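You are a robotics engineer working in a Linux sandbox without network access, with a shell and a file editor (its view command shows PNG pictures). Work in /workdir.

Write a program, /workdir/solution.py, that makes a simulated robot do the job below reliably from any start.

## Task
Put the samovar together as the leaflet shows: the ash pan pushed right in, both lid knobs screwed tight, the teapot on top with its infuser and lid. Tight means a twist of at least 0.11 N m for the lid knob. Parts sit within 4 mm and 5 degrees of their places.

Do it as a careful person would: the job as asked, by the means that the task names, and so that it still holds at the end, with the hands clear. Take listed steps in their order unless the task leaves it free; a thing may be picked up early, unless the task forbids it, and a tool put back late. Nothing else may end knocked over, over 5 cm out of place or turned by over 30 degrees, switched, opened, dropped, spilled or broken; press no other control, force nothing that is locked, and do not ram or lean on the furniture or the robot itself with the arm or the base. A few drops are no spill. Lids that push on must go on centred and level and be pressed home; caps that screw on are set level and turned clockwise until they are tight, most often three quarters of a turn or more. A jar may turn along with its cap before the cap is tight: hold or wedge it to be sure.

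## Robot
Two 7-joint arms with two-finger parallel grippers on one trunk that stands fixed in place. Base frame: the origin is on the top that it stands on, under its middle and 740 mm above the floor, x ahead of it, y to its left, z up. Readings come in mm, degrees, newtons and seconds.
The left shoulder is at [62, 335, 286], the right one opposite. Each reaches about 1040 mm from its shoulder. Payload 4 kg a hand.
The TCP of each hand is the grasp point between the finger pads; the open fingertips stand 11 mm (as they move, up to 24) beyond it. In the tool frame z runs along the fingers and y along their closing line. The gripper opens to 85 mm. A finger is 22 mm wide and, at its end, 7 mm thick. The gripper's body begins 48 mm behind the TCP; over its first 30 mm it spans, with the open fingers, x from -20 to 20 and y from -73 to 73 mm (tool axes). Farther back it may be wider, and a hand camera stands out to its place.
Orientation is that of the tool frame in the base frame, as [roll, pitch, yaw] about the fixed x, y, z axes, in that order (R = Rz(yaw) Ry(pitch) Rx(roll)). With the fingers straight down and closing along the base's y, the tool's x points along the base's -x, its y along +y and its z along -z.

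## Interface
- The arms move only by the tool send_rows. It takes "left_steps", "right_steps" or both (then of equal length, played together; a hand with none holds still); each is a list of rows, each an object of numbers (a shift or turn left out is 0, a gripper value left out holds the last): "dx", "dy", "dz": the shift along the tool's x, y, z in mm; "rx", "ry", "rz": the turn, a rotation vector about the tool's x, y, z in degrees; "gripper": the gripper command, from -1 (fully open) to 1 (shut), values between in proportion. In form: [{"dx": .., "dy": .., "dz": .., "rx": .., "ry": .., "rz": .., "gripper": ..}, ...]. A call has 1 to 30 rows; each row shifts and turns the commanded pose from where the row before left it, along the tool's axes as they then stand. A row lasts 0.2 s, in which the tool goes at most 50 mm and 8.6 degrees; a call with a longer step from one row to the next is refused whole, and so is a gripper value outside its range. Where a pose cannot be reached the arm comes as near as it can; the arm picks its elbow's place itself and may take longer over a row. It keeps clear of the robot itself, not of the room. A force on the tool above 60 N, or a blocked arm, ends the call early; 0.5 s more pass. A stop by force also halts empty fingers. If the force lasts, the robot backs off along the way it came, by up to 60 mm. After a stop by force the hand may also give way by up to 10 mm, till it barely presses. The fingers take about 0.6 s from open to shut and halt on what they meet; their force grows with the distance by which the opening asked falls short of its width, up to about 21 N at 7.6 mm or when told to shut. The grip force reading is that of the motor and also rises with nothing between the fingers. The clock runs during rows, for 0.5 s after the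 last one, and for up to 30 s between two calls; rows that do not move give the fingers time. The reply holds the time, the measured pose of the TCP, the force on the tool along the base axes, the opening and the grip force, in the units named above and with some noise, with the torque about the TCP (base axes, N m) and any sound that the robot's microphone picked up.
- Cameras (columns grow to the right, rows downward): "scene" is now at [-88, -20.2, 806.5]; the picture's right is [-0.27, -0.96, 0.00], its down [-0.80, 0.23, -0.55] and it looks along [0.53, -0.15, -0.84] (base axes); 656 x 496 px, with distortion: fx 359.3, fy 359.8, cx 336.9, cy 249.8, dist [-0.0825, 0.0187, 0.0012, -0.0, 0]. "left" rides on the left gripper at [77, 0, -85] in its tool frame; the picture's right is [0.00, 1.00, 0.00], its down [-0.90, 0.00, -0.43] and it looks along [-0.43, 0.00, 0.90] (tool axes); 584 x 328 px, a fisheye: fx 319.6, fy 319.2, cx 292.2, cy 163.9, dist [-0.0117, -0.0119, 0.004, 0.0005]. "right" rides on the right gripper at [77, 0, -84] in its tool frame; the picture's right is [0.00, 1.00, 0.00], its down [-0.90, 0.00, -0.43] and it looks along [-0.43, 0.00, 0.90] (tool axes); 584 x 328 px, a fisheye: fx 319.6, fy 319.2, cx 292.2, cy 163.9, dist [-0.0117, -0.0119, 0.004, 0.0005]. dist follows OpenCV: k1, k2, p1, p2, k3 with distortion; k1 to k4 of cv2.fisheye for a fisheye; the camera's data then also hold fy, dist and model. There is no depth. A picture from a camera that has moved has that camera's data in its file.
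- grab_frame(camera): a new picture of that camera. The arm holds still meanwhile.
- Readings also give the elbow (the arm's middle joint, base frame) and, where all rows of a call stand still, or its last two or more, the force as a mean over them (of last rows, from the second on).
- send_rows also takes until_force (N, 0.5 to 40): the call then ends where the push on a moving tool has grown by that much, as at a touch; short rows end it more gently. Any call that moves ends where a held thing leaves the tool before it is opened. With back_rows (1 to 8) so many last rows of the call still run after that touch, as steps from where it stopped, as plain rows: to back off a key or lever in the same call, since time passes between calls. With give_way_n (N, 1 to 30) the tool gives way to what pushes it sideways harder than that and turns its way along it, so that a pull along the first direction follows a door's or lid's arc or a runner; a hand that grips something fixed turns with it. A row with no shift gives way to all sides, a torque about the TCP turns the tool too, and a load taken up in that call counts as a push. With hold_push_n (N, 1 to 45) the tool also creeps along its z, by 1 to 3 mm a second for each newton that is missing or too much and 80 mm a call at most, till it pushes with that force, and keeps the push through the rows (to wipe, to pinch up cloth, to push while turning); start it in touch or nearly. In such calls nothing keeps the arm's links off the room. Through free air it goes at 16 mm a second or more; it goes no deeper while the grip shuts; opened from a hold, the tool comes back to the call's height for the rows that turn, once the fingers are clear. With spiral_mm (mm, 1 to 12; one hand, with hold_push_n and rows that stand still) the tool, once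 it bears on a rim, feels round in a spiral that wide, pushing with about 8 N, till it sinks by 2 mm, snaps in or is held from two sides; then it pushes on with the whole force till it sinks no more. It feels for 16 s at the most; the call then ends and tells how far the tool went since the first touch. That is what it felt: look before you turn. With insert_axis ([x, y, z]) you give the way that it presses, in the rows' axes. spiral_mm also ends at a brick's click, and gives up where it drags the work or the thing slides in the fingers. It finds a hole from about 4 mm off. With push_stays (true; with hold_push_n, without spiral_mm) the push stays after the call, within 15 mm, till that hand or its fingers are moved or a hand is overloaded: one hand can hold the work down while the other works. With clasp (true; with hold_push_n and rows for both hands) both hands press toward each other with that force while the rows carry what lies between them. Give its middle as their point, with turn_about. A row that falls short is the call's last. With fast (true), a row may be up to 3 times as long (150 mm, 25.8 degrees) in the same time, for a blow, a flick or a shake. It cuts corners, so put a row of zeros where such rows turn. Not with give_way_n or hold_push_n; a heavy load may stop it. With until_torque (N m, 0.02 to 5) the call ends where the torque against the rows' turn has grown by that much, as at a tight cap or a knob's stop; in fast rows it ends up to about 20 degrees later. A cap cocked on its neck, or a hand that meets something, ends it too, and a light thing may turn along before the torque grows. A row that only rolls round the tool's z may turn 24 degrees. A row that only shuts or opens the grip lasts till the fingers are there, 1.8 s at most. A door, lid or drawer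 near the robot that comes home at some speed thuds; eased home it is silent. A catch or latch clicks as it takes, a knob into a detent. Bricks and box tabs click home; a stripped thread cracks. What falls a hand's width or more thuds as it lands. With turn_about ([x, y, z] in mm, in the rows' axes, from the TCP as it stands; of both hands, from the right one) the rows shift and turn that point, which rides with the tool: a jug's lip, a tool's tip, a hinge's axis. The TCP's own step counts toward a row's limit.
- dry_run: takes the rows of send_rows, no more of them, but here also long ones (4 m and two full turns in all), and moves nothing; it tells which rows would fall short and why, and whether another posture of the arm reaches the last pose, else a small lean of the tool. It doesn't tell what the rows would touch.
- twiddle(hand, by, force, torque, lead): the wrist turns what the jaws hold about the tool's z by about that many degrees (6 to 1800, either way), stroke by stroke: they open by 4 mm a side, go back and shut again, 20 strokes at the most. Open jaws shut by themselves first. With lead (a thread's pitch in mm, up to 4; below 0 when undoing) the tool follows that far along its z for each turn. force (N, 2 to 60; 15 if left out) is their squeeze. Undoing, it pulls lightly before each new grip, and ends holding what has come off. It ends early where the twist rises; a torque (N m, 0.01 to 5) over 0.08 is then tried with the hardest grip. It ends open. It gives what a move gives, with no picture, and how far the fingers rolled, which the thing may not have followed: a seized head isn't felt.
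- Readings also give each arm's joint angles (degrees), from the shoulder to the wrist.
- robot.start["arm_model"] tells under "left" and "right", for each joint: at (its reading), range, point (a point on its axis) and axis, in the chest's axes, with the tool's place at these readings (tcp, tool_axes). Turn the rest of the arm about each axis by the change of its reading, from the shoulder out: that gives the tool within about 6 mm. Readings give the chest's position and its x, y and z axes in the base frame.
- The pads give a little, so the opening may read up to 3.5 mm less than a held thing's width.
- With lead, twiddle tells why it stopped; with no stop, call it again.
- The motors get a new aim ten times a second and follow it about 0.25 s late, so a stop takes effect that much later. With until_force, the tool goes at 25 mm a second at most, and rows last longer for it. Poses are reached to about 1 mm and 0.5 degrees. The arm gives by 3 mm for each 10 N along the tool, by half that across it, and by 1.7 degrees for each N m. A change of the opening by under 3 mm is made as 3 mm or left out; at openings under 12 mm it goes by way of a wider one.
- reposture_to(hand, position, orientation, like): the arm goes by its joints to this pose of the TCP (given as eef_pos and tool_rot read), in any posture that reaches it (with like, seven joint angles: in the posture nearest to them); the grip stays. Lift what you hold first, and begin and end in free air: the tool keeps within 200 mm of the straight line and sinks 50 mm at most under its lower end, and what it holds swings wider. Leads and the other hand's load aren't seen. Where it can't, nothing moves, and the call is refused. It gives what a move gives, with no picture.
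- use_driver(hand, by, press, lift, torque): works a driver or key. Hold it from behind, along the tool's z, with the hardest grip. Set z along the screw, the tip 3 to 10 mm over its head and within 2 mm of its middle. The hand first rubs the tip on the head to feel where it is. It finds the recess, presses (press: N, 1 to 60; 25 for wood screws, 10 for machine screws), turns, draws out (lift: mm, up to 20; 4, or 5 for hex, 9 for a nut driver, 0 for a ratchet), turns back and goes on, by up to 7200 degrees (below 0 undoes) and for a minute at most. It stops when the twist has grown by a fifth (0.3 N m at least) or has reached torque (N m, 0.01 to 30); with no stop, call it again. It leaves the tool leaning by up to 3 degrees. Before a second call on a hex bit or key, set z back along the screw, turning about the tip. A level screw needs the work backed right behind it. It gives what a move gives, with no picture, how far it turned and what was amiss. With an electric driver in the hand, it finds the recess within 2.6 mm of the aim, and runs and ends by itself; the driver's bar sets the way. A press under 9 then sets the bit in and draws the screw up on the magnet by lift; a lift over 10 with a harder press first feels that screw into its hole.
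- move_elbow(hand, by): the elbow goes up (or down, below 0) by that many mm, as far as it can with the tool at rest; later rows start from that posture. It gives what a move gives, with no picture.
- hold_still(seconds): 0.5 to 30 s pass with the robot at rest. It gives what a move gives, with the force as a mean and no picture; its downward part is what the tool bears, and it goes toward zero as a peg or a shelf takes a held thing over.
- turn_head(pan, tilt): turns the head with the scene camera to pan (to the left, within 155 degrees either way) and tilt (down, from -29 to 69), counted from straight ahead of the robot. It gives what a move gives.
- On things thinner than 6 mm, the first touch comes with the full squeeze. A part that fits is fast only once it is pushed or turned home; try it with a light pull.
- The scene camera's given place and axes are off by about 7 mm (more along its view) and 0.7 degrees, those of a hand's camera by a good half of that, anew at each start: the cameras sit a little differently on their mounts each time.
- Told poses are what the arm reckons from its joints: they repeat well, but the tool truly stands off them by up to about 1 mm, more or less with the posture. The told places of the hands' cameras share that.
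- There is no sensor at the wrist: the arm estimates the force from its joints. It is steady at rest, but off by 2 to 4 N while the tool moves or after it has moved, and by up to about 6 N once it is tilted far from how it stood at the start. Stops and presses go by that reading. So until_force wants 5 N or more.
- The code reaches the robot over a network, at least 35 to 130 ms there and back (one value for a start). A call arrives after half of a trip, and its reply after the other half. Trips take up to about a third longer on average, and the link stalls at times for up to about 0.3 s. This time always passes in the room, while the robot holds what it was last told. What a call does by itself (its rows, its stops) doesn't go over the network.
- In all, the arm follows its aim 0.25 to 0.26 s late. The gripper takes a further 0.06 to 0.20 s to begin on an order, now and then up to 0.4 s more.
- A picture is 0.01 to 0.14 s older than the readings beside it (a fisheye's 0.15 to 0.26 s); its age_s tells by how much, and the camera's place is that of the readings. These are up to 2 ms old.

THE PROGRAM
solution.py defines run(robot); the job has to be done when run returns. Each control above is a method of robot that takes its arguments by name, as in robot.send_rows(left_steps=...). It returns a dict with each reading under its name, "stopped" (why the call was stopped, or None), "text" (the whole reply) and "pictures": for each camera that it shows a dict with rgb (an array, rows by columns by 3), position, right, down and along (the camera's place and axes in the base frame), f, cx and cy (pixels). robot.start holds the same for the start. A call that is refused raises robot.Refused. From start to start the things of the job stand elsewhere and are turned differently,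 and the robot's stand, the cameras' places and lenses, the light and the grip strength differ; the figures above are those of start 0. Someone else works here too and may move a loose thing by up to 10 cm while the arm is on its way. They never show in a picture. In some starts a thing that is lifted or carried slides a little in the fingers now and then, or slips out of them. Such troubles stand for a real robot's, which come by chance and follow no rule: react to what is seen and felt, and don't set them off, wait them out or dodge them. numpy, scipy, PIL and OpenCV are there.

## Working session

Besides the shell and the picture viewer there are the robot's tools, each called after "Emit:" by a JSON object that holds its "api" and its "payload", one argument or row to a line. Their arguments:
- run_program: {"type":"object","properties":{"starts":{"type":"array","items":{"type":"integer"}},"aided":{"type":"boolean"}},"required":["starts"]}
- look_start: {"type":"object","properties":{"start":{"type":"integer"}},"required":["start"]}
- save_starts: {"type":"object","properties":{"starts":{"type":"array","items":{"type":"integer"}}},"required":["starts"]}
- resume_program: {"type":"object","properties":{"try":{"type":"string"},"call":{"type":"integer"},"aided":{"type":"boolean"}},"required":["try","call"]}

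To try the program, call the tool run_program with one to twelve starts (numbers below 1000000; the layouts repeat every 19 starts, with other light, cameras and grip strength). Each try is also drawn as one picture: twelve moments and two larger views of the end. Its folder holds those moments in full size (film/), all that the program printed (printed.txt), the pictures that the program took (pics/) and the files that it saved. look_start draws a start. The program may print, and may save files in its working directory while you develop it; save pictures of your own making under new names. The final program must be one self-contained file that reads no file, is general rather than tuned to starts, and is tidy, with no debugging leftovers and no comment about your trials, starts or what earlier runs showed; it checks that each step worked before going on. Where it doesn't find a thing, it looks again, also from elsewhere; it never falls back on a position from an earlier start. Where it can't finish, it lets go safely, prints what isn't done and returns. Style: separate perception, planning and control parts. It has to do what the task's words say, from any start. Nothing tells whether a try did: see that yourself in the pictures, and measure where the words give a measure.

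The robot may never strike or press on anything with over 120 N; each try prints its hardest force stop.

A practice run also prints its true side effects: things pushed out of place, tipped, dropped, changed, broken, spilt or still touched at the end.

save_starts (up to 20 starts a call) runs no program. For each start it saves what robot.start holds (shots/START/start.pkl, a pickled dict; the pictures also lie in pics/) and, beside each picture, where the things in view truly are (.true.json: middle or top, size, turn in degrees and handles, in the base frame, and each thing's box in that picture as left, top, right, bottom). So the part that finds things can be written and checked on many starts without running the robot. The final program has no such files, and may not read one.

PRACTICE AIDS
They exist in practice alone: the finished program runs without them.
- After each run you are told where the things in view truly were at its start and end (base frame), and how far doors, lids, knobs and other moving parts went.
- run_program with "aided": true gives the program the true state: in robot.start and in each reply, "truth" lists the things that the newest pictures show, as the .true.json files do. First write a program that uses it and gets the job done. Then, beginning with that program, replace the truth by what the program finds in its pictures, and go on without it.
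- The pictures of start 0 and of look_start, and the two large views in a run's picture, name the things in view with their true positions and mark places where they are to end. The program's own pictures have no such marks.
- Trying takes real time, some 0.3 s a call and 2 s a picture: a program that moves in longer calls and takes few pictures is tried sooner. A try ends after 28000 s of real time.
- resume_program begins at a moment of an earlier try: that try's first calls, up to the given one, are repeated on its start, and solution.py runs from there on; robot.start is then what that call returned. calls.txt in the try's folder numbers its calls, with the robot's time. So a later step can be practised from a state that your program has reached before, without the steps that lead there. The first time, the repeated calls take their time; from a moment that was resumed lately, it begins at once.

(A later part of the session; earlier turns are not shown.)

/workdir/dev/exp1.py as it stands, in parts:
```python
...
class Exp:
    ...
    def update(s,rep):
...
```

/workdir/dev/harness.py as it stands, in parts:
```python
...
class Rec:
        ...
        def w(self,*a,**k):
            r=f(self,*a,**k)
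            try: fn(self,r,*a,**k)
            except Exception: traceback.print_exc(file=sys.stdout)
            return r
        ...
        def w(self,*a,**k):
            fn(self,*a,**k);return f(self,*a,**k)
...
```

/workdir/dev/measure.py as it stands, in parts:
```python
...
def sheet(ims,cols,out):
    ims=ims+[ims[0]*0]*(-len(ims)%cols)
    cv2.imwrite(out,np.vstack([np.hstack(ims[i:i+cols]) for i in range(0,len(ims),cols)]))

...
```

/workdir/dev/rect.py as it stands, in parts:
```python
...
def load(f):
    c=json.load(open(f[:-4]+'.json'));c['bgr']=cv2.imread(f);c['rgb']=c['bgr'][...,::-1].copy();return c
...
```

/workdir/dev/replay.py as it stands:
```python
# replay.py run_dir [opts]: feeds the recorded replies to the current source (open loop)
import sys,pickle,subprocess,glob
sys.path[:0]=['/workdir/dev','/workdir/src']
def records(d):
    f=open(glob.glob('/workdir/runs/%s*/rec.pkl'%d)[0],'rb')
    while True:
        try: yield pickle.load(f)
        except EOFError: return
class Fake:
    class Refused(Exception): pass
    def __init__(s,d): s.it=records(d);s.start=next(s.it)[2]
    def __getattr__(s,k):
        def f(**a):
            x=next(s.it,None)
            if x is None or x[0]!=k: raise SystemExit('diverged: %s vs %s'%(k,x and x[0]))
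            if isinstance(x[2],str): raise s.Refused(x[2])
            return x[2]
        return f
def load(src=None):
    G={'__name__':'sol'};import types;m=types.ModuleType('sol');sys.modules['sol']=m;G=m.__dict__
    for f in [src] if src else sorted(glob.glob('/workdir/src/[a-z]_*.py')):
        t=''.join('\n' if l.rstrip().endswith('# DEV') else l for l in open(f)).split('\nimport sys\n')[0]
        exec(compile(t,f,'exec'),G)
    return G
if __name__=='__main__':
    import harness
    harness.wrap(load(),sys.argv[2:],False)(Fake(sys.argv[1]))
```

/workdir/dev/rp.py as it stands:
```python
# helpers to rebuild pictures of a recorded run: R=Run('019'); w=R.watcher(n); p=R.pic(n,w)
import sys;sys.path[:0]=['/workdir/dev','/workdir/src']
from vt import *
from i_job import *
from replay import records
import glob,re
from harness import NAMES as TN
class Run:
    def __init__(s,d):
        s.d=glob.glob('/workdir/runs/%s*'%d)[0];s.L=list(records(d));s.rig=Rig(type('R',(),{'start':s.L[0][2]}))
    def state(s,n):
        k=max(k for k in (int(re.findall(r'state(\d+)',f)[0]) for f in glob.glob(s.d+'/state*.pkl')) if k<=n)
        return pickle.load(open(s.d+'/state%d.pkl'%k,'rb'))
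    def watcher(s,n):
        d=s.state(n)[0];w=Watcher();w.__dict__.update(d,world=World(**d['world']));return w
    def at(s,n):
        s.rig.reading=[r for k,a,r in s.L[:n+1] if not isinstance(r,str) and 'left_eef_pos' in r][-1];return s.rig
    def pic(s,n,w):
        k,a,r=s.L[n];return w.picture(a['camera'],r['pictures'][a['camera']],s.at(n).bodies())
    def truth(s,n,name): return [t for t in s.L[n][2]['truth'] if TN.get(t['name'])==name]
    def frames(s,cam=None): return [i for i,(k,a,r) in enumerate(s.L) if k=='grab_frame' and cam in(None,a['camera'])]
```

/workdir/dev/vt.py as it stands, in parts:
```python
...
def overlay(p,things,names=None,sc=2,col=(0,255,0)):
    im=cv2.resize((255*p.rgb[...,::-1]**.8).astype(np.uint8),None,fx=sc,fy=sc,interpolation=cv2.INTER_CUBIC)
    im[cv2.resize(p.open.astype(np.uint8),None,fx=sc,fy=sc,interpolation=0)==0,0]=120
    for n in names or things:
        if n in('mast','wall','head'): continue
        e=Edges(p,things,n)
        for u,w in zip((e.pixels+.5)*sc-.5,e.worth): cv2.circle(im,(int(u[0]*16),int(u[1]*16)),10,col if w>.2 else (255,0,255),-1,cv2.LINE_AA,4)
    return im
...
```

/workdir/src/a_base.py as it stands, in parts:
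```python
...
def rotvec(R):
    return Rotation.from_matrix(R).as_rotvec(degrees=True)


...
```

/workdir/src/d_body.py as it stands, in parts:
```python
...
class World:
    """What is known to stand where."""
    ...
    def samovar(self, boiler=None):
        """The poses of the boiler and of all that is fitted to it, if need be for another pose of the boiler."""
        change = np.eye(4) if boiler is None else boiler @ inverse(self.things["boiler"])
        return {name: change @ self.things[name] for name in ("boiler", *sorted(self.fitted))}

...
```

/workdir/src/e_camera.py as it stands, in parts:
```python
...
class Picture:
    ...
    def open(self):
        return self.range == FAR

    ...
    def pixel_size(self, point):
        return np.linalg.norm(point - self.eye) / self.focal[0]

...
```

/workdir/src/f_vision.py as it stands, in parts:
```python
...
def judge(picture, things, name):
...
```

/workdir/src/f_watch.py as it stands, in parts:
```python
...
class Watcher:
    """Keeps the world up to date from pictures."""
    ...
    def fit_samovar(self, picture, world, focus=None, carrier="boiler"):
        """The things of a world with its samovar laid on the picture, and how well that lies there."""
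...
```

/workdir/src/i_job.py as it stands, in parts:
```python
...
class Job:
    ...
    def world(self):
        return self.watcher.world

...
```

View /workdir/runs/021_start3/film.png

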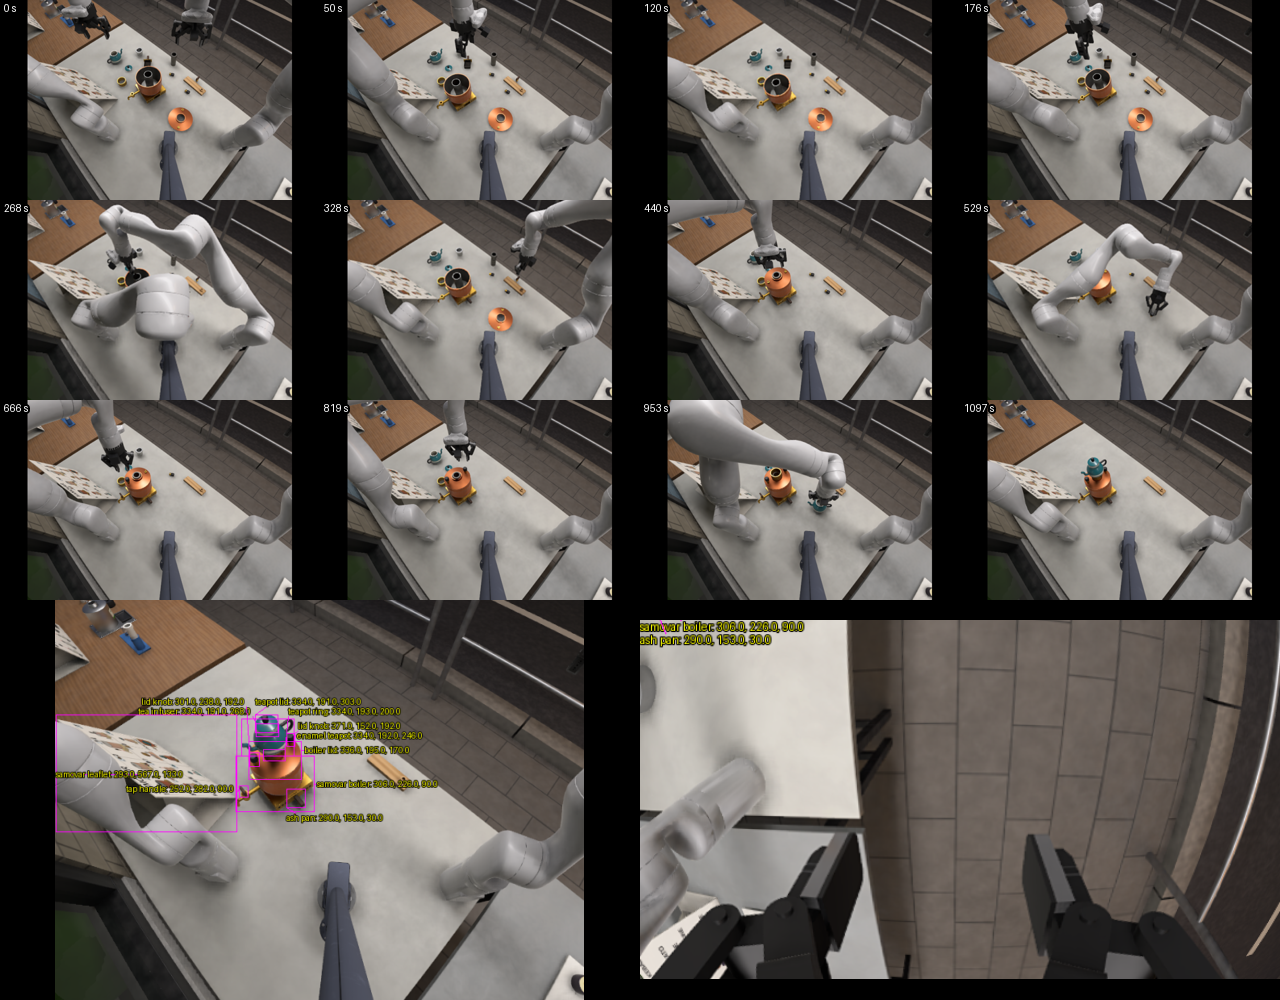

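```bash
cd /workdir; cp solution.py /workdir/dev/sol_021.py; git status 2>/dev/null | head -3; for s in 11 4 8 3; do echo == $s; dev/log 021_start$s | grep -B1 "Trouble\|Traceback" | cut -c1-170; dev/log 021_start$s | grep "TAKE\|SHUNT" | cut -c1-75 | awk '{printf "%s; ", $0} END {print ""}' | sed 's/ w [0-9.]* cost/ c/g; s/\[[-0-9. ]*;/;/g; s/TAKE //g'; done; ls runs/021_start3
```

```text
== 11
[244 t497] send left at [200.3 -125.1 28.8] err [-0. -0.3 6.7] F [-0.3 0. 2.7] op 32.9 STOP
Trouble: the knob is not where it was
[28 t76] pan left seat lean -30 c 62 ; [65 t145] handle left seat lean 0 c 20 ; [94 t185] insert right seat lean 0 c 25 ; [123 t230] lid left seat lean 0 c 20 ; [152 t270] knob 1 left table [256. -100.] lean 90 c 59 ; [176 t316] knob 1 left table [266. -100.] lean 45 c 47 ; [199 t348] knob 1 left seat lean 0 c 8 ; [229 t472] knob 2 left table [200. -125.] lean 90 c 124 ; [250 t501] knob 2 right table [218. -125.] lean 60 c 84 ; [276 t546] knob 2 left seat lean 0 c 19 ; [308 t674] ring right seat lean 0 c 16 ; [335 t711] teapot left seat lean 0 c 15 ; [360 t744] infuser left seat lean 0 c 16 ; [387 t778] potlid left seat lean 15 c 26 ; 
== 4
[40 t112] repo left at [556.3 106.4 101.4] err [31.8 -3.9 0.4] F [-2.5 0.2 0.9] op 0.0 stopped (left hand): the held thing left the tool; the commanded pose (array([25., 
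Trouble: stopped (left hand): the held thing left the tool; the commanded pose is now the measured one
--
[59 t147] send left at [565.6 99.3 41.] err [0.8 -0. 16.] F [-1.5 0.2 0.4] op 14.0 STOP
Trouble: the pan is not where it was
--
[65 t150] LOOK AT [544.19 129.98 13.9]
Trouble: there is no way to bring the pan to its seat
--
[207 t380] repo left at [436.6 -30.7 176.1] err [4.8 -6.2 -52.3] F [0.9 -3. 4.3] op 0.0 thud stopped (left hand): the held thing left the tool; the commanded pose (array(
Trouble: stopped (left hand): the held thing left the tool; the commanded pose is now the measured one
--
[320 t648] send left at [175. -124.5 67.7] err [-0.3 0.1 -0.1] F [-1. 1. 2.3] op 35.3 
Trouble: the knob is not where it was
--
[393 t838] repo left at [496.8 89.8 338.9] err [41.5 2.1 -15.2] F [-1.7 0.3 0.8] op 5.6 thud stopped (left hand): the held thing left the tool; the commanded pose (array(
Trouble: stopped (left hand): the held thing left the tool; the commanded pose is now the measured one
Trouble: the ring slipped out
[27 t76] pan left table [524. 110.] lean 0 c 10 ; [41 t112] pan left table [565. 99.] lean 0 c 7 ; [70 t189] pan right seat lean 45 c 53 ; [108 t243] handle right seat lean 0 c 26 ; [136 t280] insert right seat lean 15 c 25 ; [163 t316] lid left seat lean 0 c 24 ; [193 t357] knob 1 left table [191. -129.] lean 45 c 54 ; [208 t380] knob 1 left table [191. -125.] lean 45 c 54 ; [233 t418] knob 1 left seat lean 0 c 10 ; [263 t550] knob 2 left table [178. -120.] lean 90 c 53 ; [285 t585] knob 2 right table [189. -117.] lean 45 c 53 ; [313 t633] knob 2 left seat lean 0 c 23 ; [323 t649] knob 2 right table [193. -125.] lean 60 c 81 ; [349 t693] knob 2 left seat lean 0 c 23 ; [381 t820] ring left seat lean 0 c 16 ; [398 t844] ring right seat lean 60 c 81 ; [427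 t893] teapot left seat lean 0 c 16 ; [455 t936] infuser left seat lean 0 c 15 ; [482 t968] potlid left seat lean 15 c 29 ; 
== 8
[387 t754] in fingers potlid [0.01 0.02 -0.04 -0. 0. -0.] 0.58/0.78/0.91 op 14.8 <potlid [-0.6 0.6 -0.8] yaw - tilt 0.2/0>
Trouble: the samovar is not where it was
[30 t77] pan right table [515. -51.] lean 0 c 19 ; [53 t124] pan right seat lean 45 c 44 ; [91 t171] handle left seat lean 15 c 29 ; [123 t225] insert left seat lean 0 c 14 ; [149 t255] lid left seat lean 0 c 11 ; [178 t292] knob 1 right table [216. -121.] lean 45 c 55 ; [204 t333] knob 1 left seat lean 0 c 20 ; [240 t472] knob 2 right table [316. -71.] lean -45 c 86 ; [264 t508] knob 2 right seat lean 0 c 14 ; [295 t635] ring left seat lean 0 c 16 ; [321 t673] teapot left seat lean 0 c 15 ; [346 t704] infuser left seat lean 0 c 15 ; [373 t734] potlid left seat lean 15 c 34 ; [407 t788] potlid left seat lean 0 c 7 ; 
== 3
[3 t0] room [1312. 872.] drawings 9.3 [313. 559.] <leaflet [19.4 -7.8 3.9] yaw -3.0 tilt 0.0/0> <boiler est-true [13.3 -16.6 0.] yaw -0.8 tilt 0.0/0>
Trouble: the views of the boiler don't agree
--
[141 t280] TAKE handle right seat lean 0 w 29.3 cost 28 [24. 26. 0. 107. -0. 47. 25.] [72. 53. -0. 49. 0. 78. 60.]
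Trouble: the left arm finds no free way
--
[142 t280] TAKE handle right seat lean 0 w 29.3 cost 28 [24. 26. 0. 107. -0. 47. 25.] [72. 53. -0. 49. 0. 78. 60.]
Trouble: the left arm finds no free way
--
[143 t280] TAKE handle right seat lean 0 w 29.3 cost 28 [24. 26. 0. 107. -0. 47. 25.] [72. 53. -0. 49. 0. 78. 60.]
Trouble: the left arm finds no free way
--
[144 t280] TAKE handle right seat lean 0 w 29.3 cost 28 [24. 26. 0. 107. -0. 47. 25.] [72. 53. -0. 49. 0. 78. 60.]
Trouble: the left arm finds no free way
--
[145 t280] TAKE handle right seat lean 0 w 29.3 cost 28 [24. 26. 0. 107. -0. 47. 25.] [72. 53. -0. 49. 0. 78. 60.]
Trouble: the left arm finds no free way
--
[251 t463] repo left at [253.4 -103.1 89.7] err [10.8 0.6 3.2] F [1. 0.4 -1.] op 0.0 stopped (left hand): the held thing left the tool; the commanded pose (array([65., 60
Trouble: stopped (left hand): the held thing left the tool; the commanded pose is now the measured one
--
[476 t940] send left at [332.8 189.8 297.1] err [-0.4 -0. 10.9] F [0.8 1. -1.1] op 52.1 STOP
Trouble: the teapot does not find its seat
--
[513 t986] inspect teapot None off [0.3 1.15 0. 0. 0. -5.2] 1.00/0.76/0.96 1.00/0.79/0.96 <teapot [-0.4 0.2 -0.] yaw 0.5 tilt 0.0/0>
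Trouble: the teapot does not sit right
[51 t120] SHUNT right [26.74 29.75 0. -0. 0. -0.]; [77 t176] pan left table [535. 124.] lean 0 c 21 ; [102 t228] pan left seat lean 45 c 68 ; [141 t280] handle right seat lean 0 c 28 ; [142 t280] handle right seat lean 0 c 28 ; [143 t280] handle right seat lean 0 c 28 ; [144 t280] handle right seat lean 0 c 28 ; [145 t280] handle right seat lean 0 c 28 ; [146 t280] handle right seat lean 0 c 28 ; [181 t357] insert right seat lean 0 c 14 ; [208 t395] lid left seat lean 0 c 23 ; [237 t438] knob 1 left table [139. -133.] lean 45 c 69 ; [252 t463] knob 1 left table [205. -128.] lean 90 c 53 ; [274 t502] knob 1 left table [216. -129.] lean 45 c 61 ; [297 t535] knob 1 left seat lean 0 c 12 ; [327 t665] knob 2 left table [467. 36.] lean -45 c 76 ; [351 t702] knob 2 left seat lean 0 c 7 ; [381 t818] ring left seat lean 0 c 18 ; [406 t848] teapot left seat lean 0 c 18 ; [489 t953] teapot left seat lean 0 c 10 ; [518 t996] teapot left seat lean 0 c 8 ; [543 t1032] infuser left seat lean 0 c 21 ; [569 t1063] potlid left seat lean 0 c 9 ; 
calls.txt
cases.pkl
film
film.png
pics
printed.txt
rec.pkl
solution.py
state101.pkl
state140.pkl
state141.pkl
state142.pkl
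state143.pkl
state144.pkl
state145.pkl
state180.pkl
state207.pkl
state236.pkl
state251.pkl
state273.pkl
state296.pkl
state326.pkl
state350.pkl
state380.pkl
state405.pkl
state488.pkl
state50.pkl
state513.pkl
state542.pkl
state568.pkl
state76.pkl
```

```bash
cd /workdir && W=150 dev/log 021_start3 297 520 | grep -v "\] send\|\] repo" | cut -c1-170; W=120 dev/log 021_start3 420 440 | grep "\] send"
```

```text
[297 t535] TAKE knob 1 left seat lean 0 w 21.4 cost 12 [73. 35. -0. 97. 0. 49. 152.] [22. -3. 1. 120. 0. 63. 146.]
[303 t542] measure knob 1 [199.6 -125.6 16.4] 1.00/0.86/0.96 1.00/0.78/0.96 <knob 1 [0.6 -0.6 -0.6] yaw - tilt 0.0/0>
[311 t552] in fingers knob 1 [0. 0.29 0.52 -0. 0. -0.] 0.89/0.84/0.84 op 21.6 <knob 1 [1.1 -0.2 -0.1] yaw - tilt 0.1/0>
[311 t552] samovar moved [-0.18 0.56 -0.11] 0.69/0.84/0.87 <lid [0.7 0.2 0.] yaw 1.0 tilt 0.0/0>
[315 t570] in fingers knob 1 [-0.02 0.09 5.16 -0. 0. 0.] 0.91/0.65/0.56 op 21.6 <knob 1 [0.7 -0.8 5.6] yaw - tilt 0.2/0>
[315 t570] samovar moved [0.06 -0.4 -0.08] 0.43/0.85/0.87 <lid [0.7 -0.3 0.] yaw 0.6 tilt 0.0/0>
[317 t574] inserted knob 1 short 2.3
[318 t638] twiddle [299.2 236.1 220.7] [12. -1. -9. 125. -0. 55. 151.] {'stopped': None, 'time_s': 637.7, 'fingers rolled': 1020.0, 'strokes': 6}
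[319 t660] twiddle [300.4 237.1 220.7] [10. -0. -10. 124. -0. 56. -32.] {'stopped': 'the twist at the wrist rose to the torque asked for', 'time_s': 6
[326 t665] samovar moved [-1.05 -1.9 1.5] 0.92/0.85/0.94 <lid [-1.1 0.2 0.] yaw 3.1 tilt 0.0/0>
[326 t665] inspect knob 1 None off [0.47 -0.02 -0. 0. 0. -0.] 1.00/0.65/0.81 1.00/0.55/0.83 <knob 1 [-0.1 -0.9 -0.6] yaw - tilt 0.0/0>
[326 t665] STATE knob 2
[327 t665] TAKE knob 2 left table [467. 36.] lean -45 w 21.4 cost 76 [65. 74. 21. 36. 13. 102. -131.] [58. 54. 0. 80. 40. 76. 41.]
[334 t678] measure knob 2 [483.3 6.2 12.] 1.00/0.92/0.96 1.00/0.94/0.97 <knob 2 [-0.7 -1.8 1.] yaw - tilt 89.0/90>
[343 t694] in fingers knob 2 [0.85 0.39 0.85 -0. 0. -0.] 0.92/0.81/0.92 op 22.1 <knob 2 [-0.2 -1.2 1.7] yaw - tilt 0.3/1>
[350 t702] measure knob 2 [475.4 51.2 16.4] 1.00/0.89/0.96 1.00/0.94/0.96 <knob 2 [0.4 0.2 -0.6] yaw - tilt 0.0/0>
[350 t702] STATE knob 2
[351 t702] TAKE knob 2 left seat lean 0 w 21.4 cost 7 [34. 37. -0. 91. 0. 51. 41.] [30. 10. 0. 106. -0. 64. 47.]
[357 t708] measure knob 2 [474.8 50.2 16.4] 1.00/0.82/0.96 1.00/0.84/0.94 <knob 2 [-0.2 -0.8 -0.6] yaw - tilt 0.0/0>
[365 t717] in fingers knob 2 [-0. -0.12 -0.37 -0. 0. -0.] 0.88/0.64/0.85 op 22.1 <knob 2 [0.4 -0.2 0.2] yaw - tilt 0.1/0>
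[365 t717] samovar moved [0.15 0.39 -0.02] 0.62/0.85/0.96 <lid [-0.7 0.3 0.] yaw 0.3 tilt 0.0/0>
[369 t730] in fingers knob 2 [-0. -0.13 -0.73 -0. 0. 0.] 0.88/0.70/0.73 op 22.1 <knob 2 [0.3 -0.1 -0.5] yaw - tilt 0.1/0>
[369 t730] samovar moved [0.56 0.1 0.4] 0.66/0.91/0.98 <lid [-0.3 -0. 0.] yaw 0.7 tilt 0.0/0>
[371 t734] inserted knob 2 short 3.1
[372 t799] twiddle [371.4 152.3 214.4] [-9. 20. -50. 109. 18. 59. 142.] {'stopped': None, 'time_s': 798.9, 'fingers rolled': 1030.0, 'strokes': 6}
[373 t812] twiddle [369.9 152.1 214.2] [-8. 19. -48. 109. 16. 59. 129.] {'stopped': 'the twist at the wrist rose to the torque asked for', 'time_s': 8
[380 t818] samovar moved [-1.31 1.91 -2.08] 0.84/0.80/0.95 <lid [-0.1 0.4 0.] yaw 0.7 tilt 0.0/0>
[380 t818] inspect knob 2 None off [1.72 -0.07 -0. 0. 0. 0.] 1.00/0.77/0.75 1.00/0.41/0.70 <knob 2 [0.9 -0.4 -0.6] yaw - tilt 0.0/0>
[380 t818] STATE ring
[381 t818] TAKE ring left seat lean 0 w 57.6 cost 18 [-18. 25. -23. 123. 17. 35. 148.] [26. 4. 0. 115. -0. 61. 143.]
[388 t827] measure ring [397. 333.6 15.9] 1.00/0.77/0.93 1.00/0.75/0.93 <ring [-0. -0.4 -0.1] yaw - tilt 0.0/0>
[396 t839] in fingers ring [-0. 0.15 -0.37 -0. 0. -0.] 0.88/0.80/0.72 op 56.8 <ring [0.1 -0.3 0.4] yaw - tilt 0.4/0>
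[396 t839] samovar moved [1.1 0.15 2.53] 0.76/0.88/0.91 <insert [0.4 0.3 0.2] yaw - tilt 0.0/0>
[398 t841] in fingers ring [-0. 0.12 -0.19 -0. 0. -0.] 0.89/0.83/0.56 op 56.8 <ring [0.4 -0.4 0.2] yaw - tilt 0.4/0>
[398 t841] samovar moved [-0.26 -0.22 -0.07] 0.68/0.86/0.90 <insert [-0.1 0.1 0.2] yaw - tilt 0.0/0>
[400 t845] inserted ring short -0.1
[405 t848] samovar moved [0.12 -0.41 -0.32] 0.73/0.83/0.92 <insert [-0.1 -0.3 0.2] yaw - tilt 0.0/0>
[405 t848] inspect ring None off [-0.47 0.46 -0. 0. 0. -0.] 0.97/0.78/0.59 0.98/0.82/0.72 <ring [0.1 -0.7 0.] yaw - tilt 0.0/0>
[405 t848] STATE teapot
[406 t848] TAKE teapot left seat lean 0 w 51.6 cost 18 [-10. 38. 0. 80. -0. 62. 138.] [27. 0. 1. 103. -0. 76. -70.]
[412 t856] measure teapot [593.3 419.9 35.7] 1.00/0.80/0.98 1.00/0.72/0.98 <teapot [1.3 -1.1 -0.3] yaw 0.4 tilt 0.0/0>
[422 t877] in fingers teapot [-0. 0.42 -1.34 -0. 0. 0.] 0.93/0.72/0.97 op 52.1 <teapot [-0.4 0.4 -0.5] yaw 0.5 tilt 0.2/0>
[422 t877] samovar moved [-0.39 -1.44 -0.55] 0.53/0.43/0.88 <ring [-1.7 -2. 0.] yaw - tilt 0.0/0>
[424 t879] in fingers teapot [-0. 0.17 -1.3 -0. 0. 0.] 0.93/0.72/0.97 op 52.1 <teapot [-0.5 0.1 -0.7] yaw 0.5 tilt 0.2/0>
[424 t879] samovar moved [-0.3 -0.34 -0.02] 0.53/0.43/0.89 <ring [-3.1 -3. 0.] yaw - tilt 0.0/0>
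Trouble: the teapot does not find its seat
[481 t945] in fingers teapot [0. 0.02 -0.62 0. -11.52 -0.] 0.88/0.68/0.98 op 52.1 <teapot [6.3 0.1 -1.2] yaw 0.9 tilt 0.1/12>
[488 t953] measure teapot [249.3 -50.5 35.7] 1.00/0.76/0.98 1.00/0.70/0.98 <teapot [-0.7 0.5 -0.3] yaw -0.3 tilt 0.0/0>
[488 t953] STATE teapot
[489 t953] TAKE teapot left seat lean 0 w 51.6 cost 10 [63. 26. 0. 104. -0. 51. 57.] [27. -0. 1. 104. -0. 76. 50.]
[496 t966] measure teapot [249.8 -50.6 35.7] 1.00/0.81/0.97 1.00/0.78/0.95 <teapot [-0.2 0.4 -0.3] yaw -0.3 tilt 0.0/0>
[504 t976] in fingers teapot [-0. 0.3 1.8 -0. 0. 0.] 0.93/0.54/0.93 op 51.5 <teapot [-0.1 -0.7 1.8] yaw 4.2 tilt 0.3/0>
[504 t976] samovar moved [0.51 1.83 0.02] 0.43/0.95/0.89 <ring [1.6 -0.9 0.] yaw - tilt 0.0/0>
[506 t979] in fingers teapot [-0. 0.13 1.59 -0. 0. 0.] 0.93/0.57/0.93 op 51.5 <teapot [0.1 -0.3 1.5] yaw 4.2 tilt 0.3/1>
[506 t979] samovar moved [-0.15 0.18 0.1] 0.43/0.96/0.91 <ring [2.2 -1. 0.] yaw - tilt 0.0/0>
[508 t983] inserted teapot short 2.2
[513 t986] samovar moved [-0.58 -0.88 0.41] 0.44/0.86/0.77 <ring [0.2 -1.2 0.] yaw - tilt 0.0/0>
[513 t986] inspect teapot None off [0.3 1.15 0. 0. 0. -5.2] 1.00/0.76/0.96 1.00/0.79/0.96 <teapot [-0.4 0.2 -0.] yaw 0.5 tilt 0.0/0>
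Trouble: the teapot does not sit right
[513 t986] STATE teapot
[513 t986] LOOK AT [326.85 202.88 284.56]
[517 t996] samovar moved [0.56 -0.1 -0.16] 0.44/0.65/0.81 <ring [0.5 -1.7 0.] yaw - tilt 0.0/0>
[517 t996] inspect teapot None off [-0.3 1.1 0. -0. 0. -5.1] 1.00/0.85/0.97 1.00/0.82/0.98 <teapot [-0.6 0.1 -0.] yaw 0.4 tilt 0.0/0>
[518 t996] TAKE teapot left seat lean 0 w 51.6 cost 8 [27. -1. 1. 96. 0. 85. 145.] [27. 0. 1. 103. -0. 76. 140.]
[423 t879] send left at [333.5 193.4 303.5] err [0.1 0.4 -0.4] F [0.8 -0.1 -1.8] op 52.1 
[425 t880] send left at [331.8 192.1 300.7] err [-0.1 0. -0.2] F [1.4 0.9 -1.8] op 52.1 
[426 t882] send left at [331.7 192.2 296.9] err [-0.2 0.1 10.7] F [3.1 -0.6 -3.2] op 52.1 STOP
[427 t883] send left at [332. 192.2 296.9] err [0.1 0.1 10.7] F [2.9 -0.1 -2.6] op 52.1 STOP
[429 t885] send left at [333. 192.1 300.9] err [-0.2 0. 0.] F [2.1 1.1 -3.4] op 52.1 
[430 t886] send left at [333.8 193. 296.5] err [0.6 0.9 10.3] F [1.4 0.6 -3.2] op 52.1 STOP
[431 t888] send left at [333. 191.7 296.8] err [-0.2 -0.4 10.6] F [0.7 0.9 -3.3] op 52.1 STOP
[432 t889] send left at [333.7 191.8 296.7] err [0.5 -0.3 10.5] F [1.4 2. -2.5] op 52.1 STOP
[434 t891] send left at [330.6 192.4 300.3] err [-0. 0.3 -0.6] F [3.2 -0.4 -2.7] op 52.1 
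[435 t892] send left at [330.5 192.4 297.2] err [-0.1 0.3 11.] F [1.3 1.3 -2.2] op 52.1 STOP
[436 t894] send left at [330.5 192.5 297.3] err [-0.1 0.4 11.1] F [3.5 0.8 -1.2] op 52.1 STOP
[438 t896] send left at [332.5 192.7 300.8] err [-0.1 -0.5 -0.1] F [1.5 2.1 -3.5] op 52.1 
[439 t897] send left at [332.5 192.5 296.8] err [-0.1 -0.7 10.6] F [1.3 1.8 -3.1] op 52.1 STOP
[440 t899] send left at [333.2 193.6 296.3] err [0.6 0.4 10.1] F [2.2 0.9 -2.8] op 52.1 STOP
```

```bash
cd /workdir && W=150 dev/log 021_start4 300 335 | cut -c1-150;  W=150 dev/log 021_start8 380 388 | grep -v "\] send"; W=200 dev/log 021_start3 0 50 | grep -v "\] send"
```

```text
[305 t626] in fingers knob 2 [0.39 0.24 -0.39 -0. 0. 0.] 0.85/0.82/0.96 op 21.6 <knob 2 [0.3 0.1 0.5] yaw - tilt 0.3/1>
[307 t630] send right at [189.5 -117. 31.9] err [0.7 0. 6.9] F [0.3 -0.2 2.2] op 21.6 STOP
[312 t633] measure knob 2 [174.6 -125.8 16.4] 1.00/0.63/0.95 1.00/0.79/0.97 <knob 2 [-1.4 -0.8 -0.6] yaw - tilt 0.0/0>
[312 t633] STATE knob 2
[313 t633] TAKE knob 2 left seat lean 0 w 21.4 cost 23 [76. 34. -0. 98. 0. 48. 89.] [9. 7. 0. 110. -0. 63. 94.]
[320 t648] send left at [175. -124.5 67.7] err [-0.3 0.1 -0.1] F [-1. 1. 2.3] op 35.3 
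Trouble: the knob is not where it was
[322 t649] STATE knob 2
[323 t649] review scene changed ['knob 2 97'] missing []
[323 t649] TAKE knob 2 right table [193. -125.] lean 60 w 21.4 cost 81 [68. 45. 0. 89. -2. 75. -2.] [4. 59. -35. 105. -3. 73. 144.]
[331 t670] send right at [178.9 -6. 52.8] err [0.4 -0.1 0.2] F [0.3 0. 1.3] op 35.6 
[332 t670] measure knob 2 [169. -27.6 10.9] 1.00/0.90/0.96 1.00/0.86/0.96 <knob 2 [-0. -0.6 -0.1] yaw - tilt 90.5/90>
[334 t673] send right at [172.7 -18.6 28.4] err [-0.5 -0.4 -0.4] F [-1.2 0.4 1.9] op 35.6 
[387 t754] in fingers potlid [0.01 0.02 -0.04 -0. 0. -0.] 0.58/0.78/0.91 op 14.8 <potlid [-0.6 0.6 -0.8] yaw - tilt 0.2/0>
Trouble: the samovar is not where it was
[3 t0] room [1312. 872.] drawings 9.3 [313. 559.] <leaflet [19.4 -7.8 3.9] yaw -3.0 tilt 0.0/0> <boiler est-true [13.3 -16.6 0.] yaw -0.8 tilt 0.0/0>
Trouble: the views of the boiler don't agree
[18 t36] room [1320. 864.] drawings 3.8 [259. 479.] <boiler [13.6 -16.1 0.] yaw -0.7 tilt 0.0/0>
[25 t50] room [1320. 864.] drawings 5.2 [310. 562.] <boiler [13.6 -16.1 0.] yaw -0.7 tilt 0.0/0>
[36 t79] mount left [-0.69 2.18 -4.3 -0.41 0.13 -0.2] [np.float64(0.82), np.float64(0.79), np.float64(0.8), np.float64(0.83)] <boiler [0.2 -1.4 -0.] yaw -0.2 tilt 0.0/0>
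[47 t113] mount right [5.85 5.54 4.21 0.03 0.39 -0.28] [np.float64(0.78), np.float64(0.81), np.float64(0.62), np.float64(0.82)] <boiler [0. -1.6 -0.] yaw -0.0 tilt 0.0/0>
[50 t120] mount scene [-0.92 1.48 0.33 -0.54 -1.04 -0.67]
[50 t120] room [1304. 864.] drawings 8.6 [293. 567.] <leaflet [-0.5 0.5 3.9] yaw -0.0 tilt 0.0/0> <boiler est-true [0. -1.6 -0.] yaw -0.0 tilt 0.0/0>
[50 t120] review scene changed ['block new', 'teapot new', 'pan new', 'ring new', 'potlid new', 'insert new', 'infuser new', 'knob 1 new', 'handle new', 'knob 2 new'] missing []
[50 t120] review right changed ['handle 19'] missing []
[50 t120] mount scene [-9.73 -4.06 -1.12 -1. -0.43 -0.56]
[50 t120] review scene changed ['block new', 'handle new'] missing []
[50 t120] STATE pan
```

```bash
cd /workdir && cat >> dev/rp.py <<'EOF'
    def cases(s,kind=None):
        f=open(s.d+'/cases.pkl','rb')
        while True:
            try: k,ns,a,d=pickle.load(f)
            except EOFError: return
            if kind in(None,k): yield k,ns,a,d
    def case(s,c):
        k,ns,a,d=copy.deepcopy(c);w=Watcher();w.__dict__.update({x:y for x,y in d.items() if y is not None},world=World(**d['world']))
        return w,[s.pic(n,w) for n in ns],a
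def vec(T): return np.r_[T[:3,3],rotvec(T[:3,:3])]
def raw(R,n,sc=1): k,a,r=R.L[n];return cv2.resize(r['pictures'][a['camera']]['rgb'][...,::-1].copy(),None,fx=sc,fy=sc)
EOF
cat > /tmp/t.py <<'EOF'
from rp import *
ims=[]
R=Run('021_start4');fr=[n for n in R.frames() if 308<=n<=322];print(fr,[R.L[n][1] for n in fr])
for n in fr:
    print(n,[(t['centre'],t['tilt']) for t in R.truth(n,'knob')])
    if R.L[n][1]['camera']!='scene': ims.append(raw(R,n))
R=Run('021_start8');c=[c for c in R.cases('follow_samovar') if c[1]==[387]][0];w,ps,a=R.case(c);ims.append(overlay(ps[0],w.world.things,list(w.world.samovar()),1))
print(w.fit_samovar(ps[0],w.world,*a)[1])
R=Run('021_start3');fr=[n for n in R.frames() if n<=30];print(fr,[R.L[n][1]['camera'] for n in fr]);ims+=[raw(R,n) for n in fr[3:7]]
sheet(ims,3)
EOF
dev/py /tmp/t.py
```

```text
[310, 312, 313, 318, 321] [{'camera': 'right'}, {'camera': 'right'}, {'camera': 'scene'}, {'camera': 'left'}, {'camera': 'left'}]
310 [([176.0, -125.0, 17.0], 0), ([313.0, 196.0, 192.0], 0)]
312 [([176.0, -125.0, 17.0], 0), ([313.0, 196.0, 192.0], 0)]
313 [([176.0, -125.0, 17.0], 0), ([313.0, 196.0, 192.0], 0)]
318 [([176.0, -125.0, 17.0], 0), ([313.0, 196.0, 192.0], 0)]
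321 [([169.0, -27.0, 11.0], 90), ([313.0, 196.0, 192.0], 0)]
Verdict(share=0.3724035608308605, edges=np.float64(0.5677237006326051), colours=np.float32(0.5744474))
[1, 2, 3, 8, 10, 12, 14, 16, 17, 18, 23, 24, 25, 29] ['scene', 'left', 'right', 'left', 'left', 'left', 'left', 'scene', 'left', 'right', 'left', 'right', 'scene', 'left']
```

View /tmp/m.png

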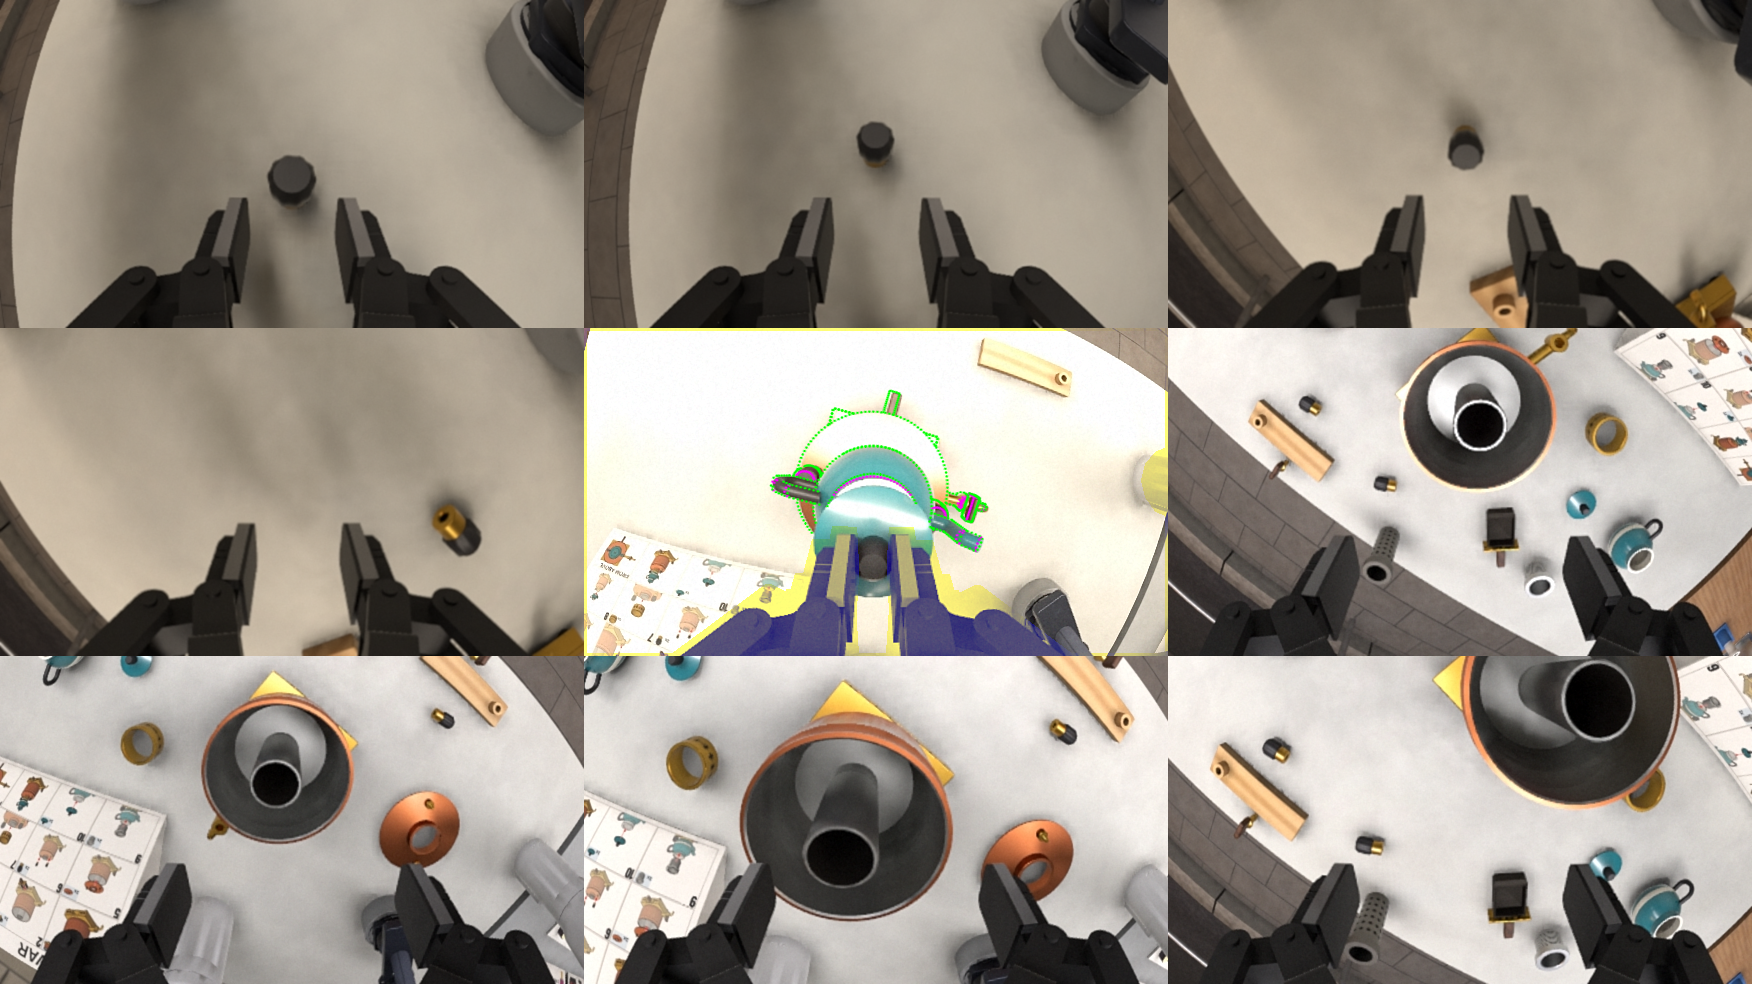

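```bash
cd /workdir && cat dev/replay.py | head -40; sed -n 1,140p src/e_camera.py
```

```text
# replay.py run_dir [opts]: feeds the recorded replies to the current source (open loop)
import sys,pickle,subprocess,glob
sys.path[:0]=['/workdir/dev','/workdir/src']
def records(d):
    f=open(glob.glob('/workdir/runs/%s*/rec.pkl'%d)[0],'rb')
    while True:
        try: yield pickle.load(f)
        except EOFError: return
class Fake:
    class Refused(Exception): pass
    def __init__(s,d): s.it=records(d);s.start=next(s.it)[2]
    def __getattr__(s,k):
        def f(**a):
            x=next(s.it,None)
            if x is None or x[0]!=k: raise SystemExit('diverged: %s vs %s'%(k,x and x[0]))
            if isinstance(x[2],str): raise s.Refused(x[2])
            return x[2]
        return f
def load(src=None):
    G={'__name__':'sol'};import types;m=types.ModuleType('sol');sys.modules['sol']=m;G=m.__dict__
    for f in [src] if src else sorted(glob.glob('/workdir/src/[a-z]_*.py')):
        t=''.join('\n' if l.rstrip().endswith('# DEV') else l for l in open(f)).split('\nimport sys\n')[0]
        exec(compile(t,f,'exec'),G)
    return G
if __name__=='__main__':
    import harness
    harness.wrap(load(),sys.argv[2:],False)(Fake(sys.argv[1]))
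from d_body import *  # DEV

# ======================================================================================
# Perception
# ======================================================================================


FAR = 1e5


class Picture:
    """One picture with its camera. Pixels are (column, row)."""

    def __init__(self, camera, data, mount=np.eye(4)):
        axes = Rotation.from_matrix(np.column_stack([data["right"], data["down"], data["along"]])).as_matrix()
        self.camera, self.told = camera, pose(data["position"], axes)
        self.T = self.told @ mount
        self.focal, self.middle = np.array([data["f"], data.get("fy", data["f"])]), np.array([data["cx"], data["cy"]])
        self.fisheye, self.dist = data.get("model") == "fisheye", np.array(data.get("dist", np.zeros(5)), float)
        self.rgb = np.asarray(data["rgb"], np.float32) / 255
        self.range = np.zeros(self.rgb.shape[:2], np.float32)  # how far each pixel sees before the robot is in the way
        self.range[3:-3, 3:-3] = FAR
        self.white = self.tints = self.light = None
        self.tool = self.opening = None  # of the hand that carries the camera

    @property
    def eye(self):
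        return self.T[:3, 3]

    @property
    def open(self):
        return self.range == FAR

    def distort(self, xy):
        k, r2 = self.dist, np.sum(xy ** 2, -1, keepdims=True)
        if self.fisheye:
            return xy * (1 + r2 * (k[0] + r2 * (k[1] + r2 * (k[2] + r2 * k[3]))))
        r2, cross = np.minimum(r2, 2.5), 2 * xy[..., :1] * xy[..., 1:]
        return xy * (1 + r2 * (k[0] + r2 * (k[1] + r2 * k[4]))) + k[2:4] * cross + k[3:1:-1] * (r2 + 2 * xy ** 2)

    def project(self, points):
        p = (points - self.eye) @ self.T[:3, :3]
        if self.fisheye:
            xy = unit(p[..., :2]) * np.minimum(np.arctan2(np.hypot(p[..., :1], p[..., 1:2]), p[..., 2:]), 1.6)
        else:
            xy = np.clip(p[..., :2] / np.maximum(p[..., 2:], 1.0), -5, 5)
        return self.distort(xy) * self.focal + self.middle

    def rays(self, pixels):
        xy = seen = (pixels - self.middle) / self.focal
        for _ in range(8):
            xy = xy + seen - self.distort(xy)
        r = np.linalg.norm(xy, axis=-1, keepdims=True)
        p = np.concatenate([unit(xy) * np.sin(r), np.cos(r)] if self.fisheye else [xy, np.ones_like(r)], -1)
        return unit(p) @ self.T[:3, :3].T

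    def on_level(self, pixels, z=0.0):
        rays = self.rays(pixels)
        return self.eye + rays * (z - self.eye[2]) / np.minimum(rays[..., 2:], -0.02)

    def pixel_size(self, point):
        return np.linalg.norm(point - self.eye) / self.focal[0]

    def silhouette(self, lumps, grow=0):
        """A mask of what these convex sets of points cover."""
        mask = np.zeros(self.range.shape, np.uint8)
        for points in lumps:
            points = points[(points - self.eye) @ self.T[:3, 2] > 5]
            if len(points):
                cv2.fillConvexPoly(mask, cv2.convexHull(self.project(points).round().astype(np.int32)), 1)
        return cv2.dilate(mask, np.ones((2 * grow + 1,) * 2, np.uint8)) > 0

    def outline_of(self, shape, T, grow=0):
        return self.silhouette((apply(T, points) for points in shape.lumps()), grow)

    def hide_balls(self, balls):
        a = np.linspace(0, 2 * np.pi, 12, endpoint=False)[:, None]
        circle = np.cos(a) * X + np.sin(a) * Y
        for ball in balls:
            way = ball[:3] - self.eye
            covered = self.silhouette([apply(frame(ball[:3], way, self.T[:3, 0]), (ball[3] + 8) * circle)])
            self.range[covered] = np.minimum(self.range[covered], np.linalg.norm(way) - ball[3])

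    def hide_fingers(self):
        self.range[self.outline_of(fingers_shape(self.opening), self.tool, 3)] = 0

    def shows_at(self, pixels, depth):
        return sample(self.range, pixels, cv2.INTER_NEAREST) > depth

    def shows(self, points):
        return self.shows_at(self.project(points), np.linalg.norm(points - self.eye, axis=-1))

    def unmasked(self):
        twin = copy.copy(self)
        twin.range = np.full_like(self.range, FAR)
        return twin

    def balance(self, world, white=None):
        """Takes the table's colour as white, or the one given if little of the table shows."""
        pixels = np.mgrid[0:self.rgb.shape[1]:5, 0:self.rgb.shape[0]:5].reshape(2, -1).T.astype(float)
        points, smooth = self.on_level(pixels), cv2.GaussianBlur(self.rgb, (0, 0), 0.7)
        bare = (world.inside_table(points) > 20) & self.shows(points)
        bare[bare] = cast_all(world.things, self.eye, self.rays(pixels[bare]))[1] == TABLE
        if bare.sum() > 150 or white is None:
            white = table_white(sample(smooth, pixels[bare] if bare.sum() > 150 else pixels))
        self.white, self.tints = white, tints(smooth, white).astype(np.float32)
        self.light = cv2.GaussianBlur((self.rgb * 0.75 / white.mean()).astype(np.float32) ** 2.2, (0, 0), 0.6)


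def in_sight(things):
    return [(name, T) for name, T in things.items() if name not in ("head", "wall")]


def cast_all(things, eye, rays):
    """Distance, material, normal and owner of the first surface that each ray meets."""
    depth, material = eye[2] / np.maximum(-rays[:, 2], 1e-3), np.full(len(rays), TABLE)
    normal, owner = np.tile(Z, (len(rays), 1)), np.full(len(rays), "", object)
    for name, T in in_sight(things):
        d, m, n = SHAPES[kind_of(name)].cast(apply(inverse(T), eye), rays @ T[:3, :3])
        first = d < depth
        depth[first], material[first], normal[first], owner[first] = d[first], m[first], n[first] @ T[:3, :3].T, name
    return depth, material, normal, owner


def sample(image, pixels, how=cv2.INTER_LINEAR):
    """The image's values at pixels of any array shape; zero outside."""
    flat = pixels.reshape(-1, 2).astype(np.float32)
    padded = np.vstack([flat, np.zeros((1000 - len(flat) % 1000, 2), np.float32)]).reshape(-1, 1000, 2)
    return cv2.remap(image, padded, None, how).reshape(-1, *image.shape[2:])[:len(flat)].reshape(pixels.shape[:-1] + image.shape[2:])


def tints(rgb, white):
    """Redness, yellowness and brightness as logarithms, all zero for the table."""
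    log = np.log(rgb / white + 0.03)
    return np.stack([log[..., 0] - log[..., 1], log[..., 1] - log[..., 2], np.log(np.mean(rgb / white, -1) + 0.03)], -1)


# Each material's tints lie along a line: its end in the shade, its end in the light, and the spread about it.
TINTS = np.array([
    [(0.01, 0.02, -0.45), (0.00, 0.00, 0.10), (0.025, 0.03, 0.22)],
```

```bash
cd /workdir && cat > /tmp/o.py <<'EOF'
_sp=shift_to_pads
def shift_to_pads(ps):
    r=_sp(ps);P('pads',ps[0].camera,len(ps),r[:3,3]);return r
_sb=Watcher.sight_boiler
def sb(w,p):
    r=_sb(w,p);P('sight',r,tr('boiler'),w.grain.get('boiler'),p.pixel_size(w.world.things['boiler'][:3,3]),judge(p,w.world.things,'boiler'));return r
Watcher.sight_boiler=sb
_ad=adjust
def adjust(ps,th,gr,re=(5,2.5),mount=np.zeros(6)):
    r=_ad(ps,th,gr,re,mount)
    if mount.any() and len(ps)>1: m=inverse(ps[0].told)@ps[0].T;P('adj',m[:3,3],rotvec(m[:3,:3]),tr('boiler',r['boiler']),[judge(p,r,'boiler') for p in ps])
    return r
EOF
dev/py dev/replay.py 021_start3 /tmp/o.py 2>&1 | head -14 | sed 's/np.float..//g; s/\(\.[0-9][0-9]\)[0-9]*/\1/g' | cut -c1-400
```

```text
[2 t0 c1] pads left 1 [-0.4  2.8 -4.5]
[3 t0 c1] pads right 1 [6.8 6.  4.5]
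[3 t0 c4] room [1312.  872.] drawings 9.3 [313. 559.] <leaflet est-true [19.4 -7.8  3.9] yaw -3.0 tilt 0.0/0> <boiler est-true [ 13.3 -16.6   0. ] yaw -0.8 tilt 0.0/0>
[8 t13 c6] sight True <boiler est-true [-1.7 -1.7 -0. ] yaw -0.2 tilt 0.0/0> 1.11 1.39 Verdict(share=0.99, edges=(0.85), colours=(0.93))
[10 t24 c7] sight True <boiler est-true [-1.7 -1.7 -0. ] yaw -0.2 tilt 0.0/0> 1.11 1.40 Verdict(share=1.0, edges=(0.47), colours=(0.92))
[15 t36 c8] pads left 4 [ 0.4 -0.4  0. ]
[15 t36 c8] adj [-2.28  3.25 -4.68] [ 0.26  0.8  -0.27] <boiler est-true [ 54.6 -54.6   0. ] yaw -1.9 tilt 0.0/0> [Verdict(share=0.99, edges=(0.81), colours=(0.93)), Verdict(share=1.0, edges=(0.35), colours=(0.89)), Verdict(share=0.98, edges=(0.23), colours=(0.82)), Verdict(share=0.98, edges=(0.03), colours=(0.56))]
[15 t36 c9] adj [-1.43  2.66 -4.58] [-0.07  0.42 -0.2 ] <boiler est-true [ 56.2 -55.7   0. ] yaw -2.1 tilt 0.0/0> [Verdict(share=0.99, edges=(0.86), colours=(0.93)), Verdict(share=1.0, edges=(0.54), colours=(0.93)), Verdict(share=0.99, edges=(0.17), colours=(0.80)), Verdict(share=0.98, edges=(0.03), colours=(0.56))]
Trouble: the views of the boiler don't agree
[17 t36 c10] pads left 1 [-0.4  2.8 -4.5]
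[18 t36 c10] pads right 1 [6.8 5.2 4.5]
[18 t36 c13] room [1320.  864.] drawings 3.8 [259. 479.]  <boiler est-true [ 13.6 -16.1   0. ] yaw -0.7 tilt 0.0/0>
[25 t50 c17] room [1320.  864.] drawings 5.2 [310. 562.]  <boiler est-true [ 13.6 -16.1   0. ] yaw -0.7 tilt 0.0/0>
[29 t56 c18] sight True <boiler est-true [ 0.1 -3.2 -0. ] yaw -0.0 tilt 0.0/0> 1.15 1.40 Verdict(share=1.0, edges=(0.87), colours=(0.93))
```

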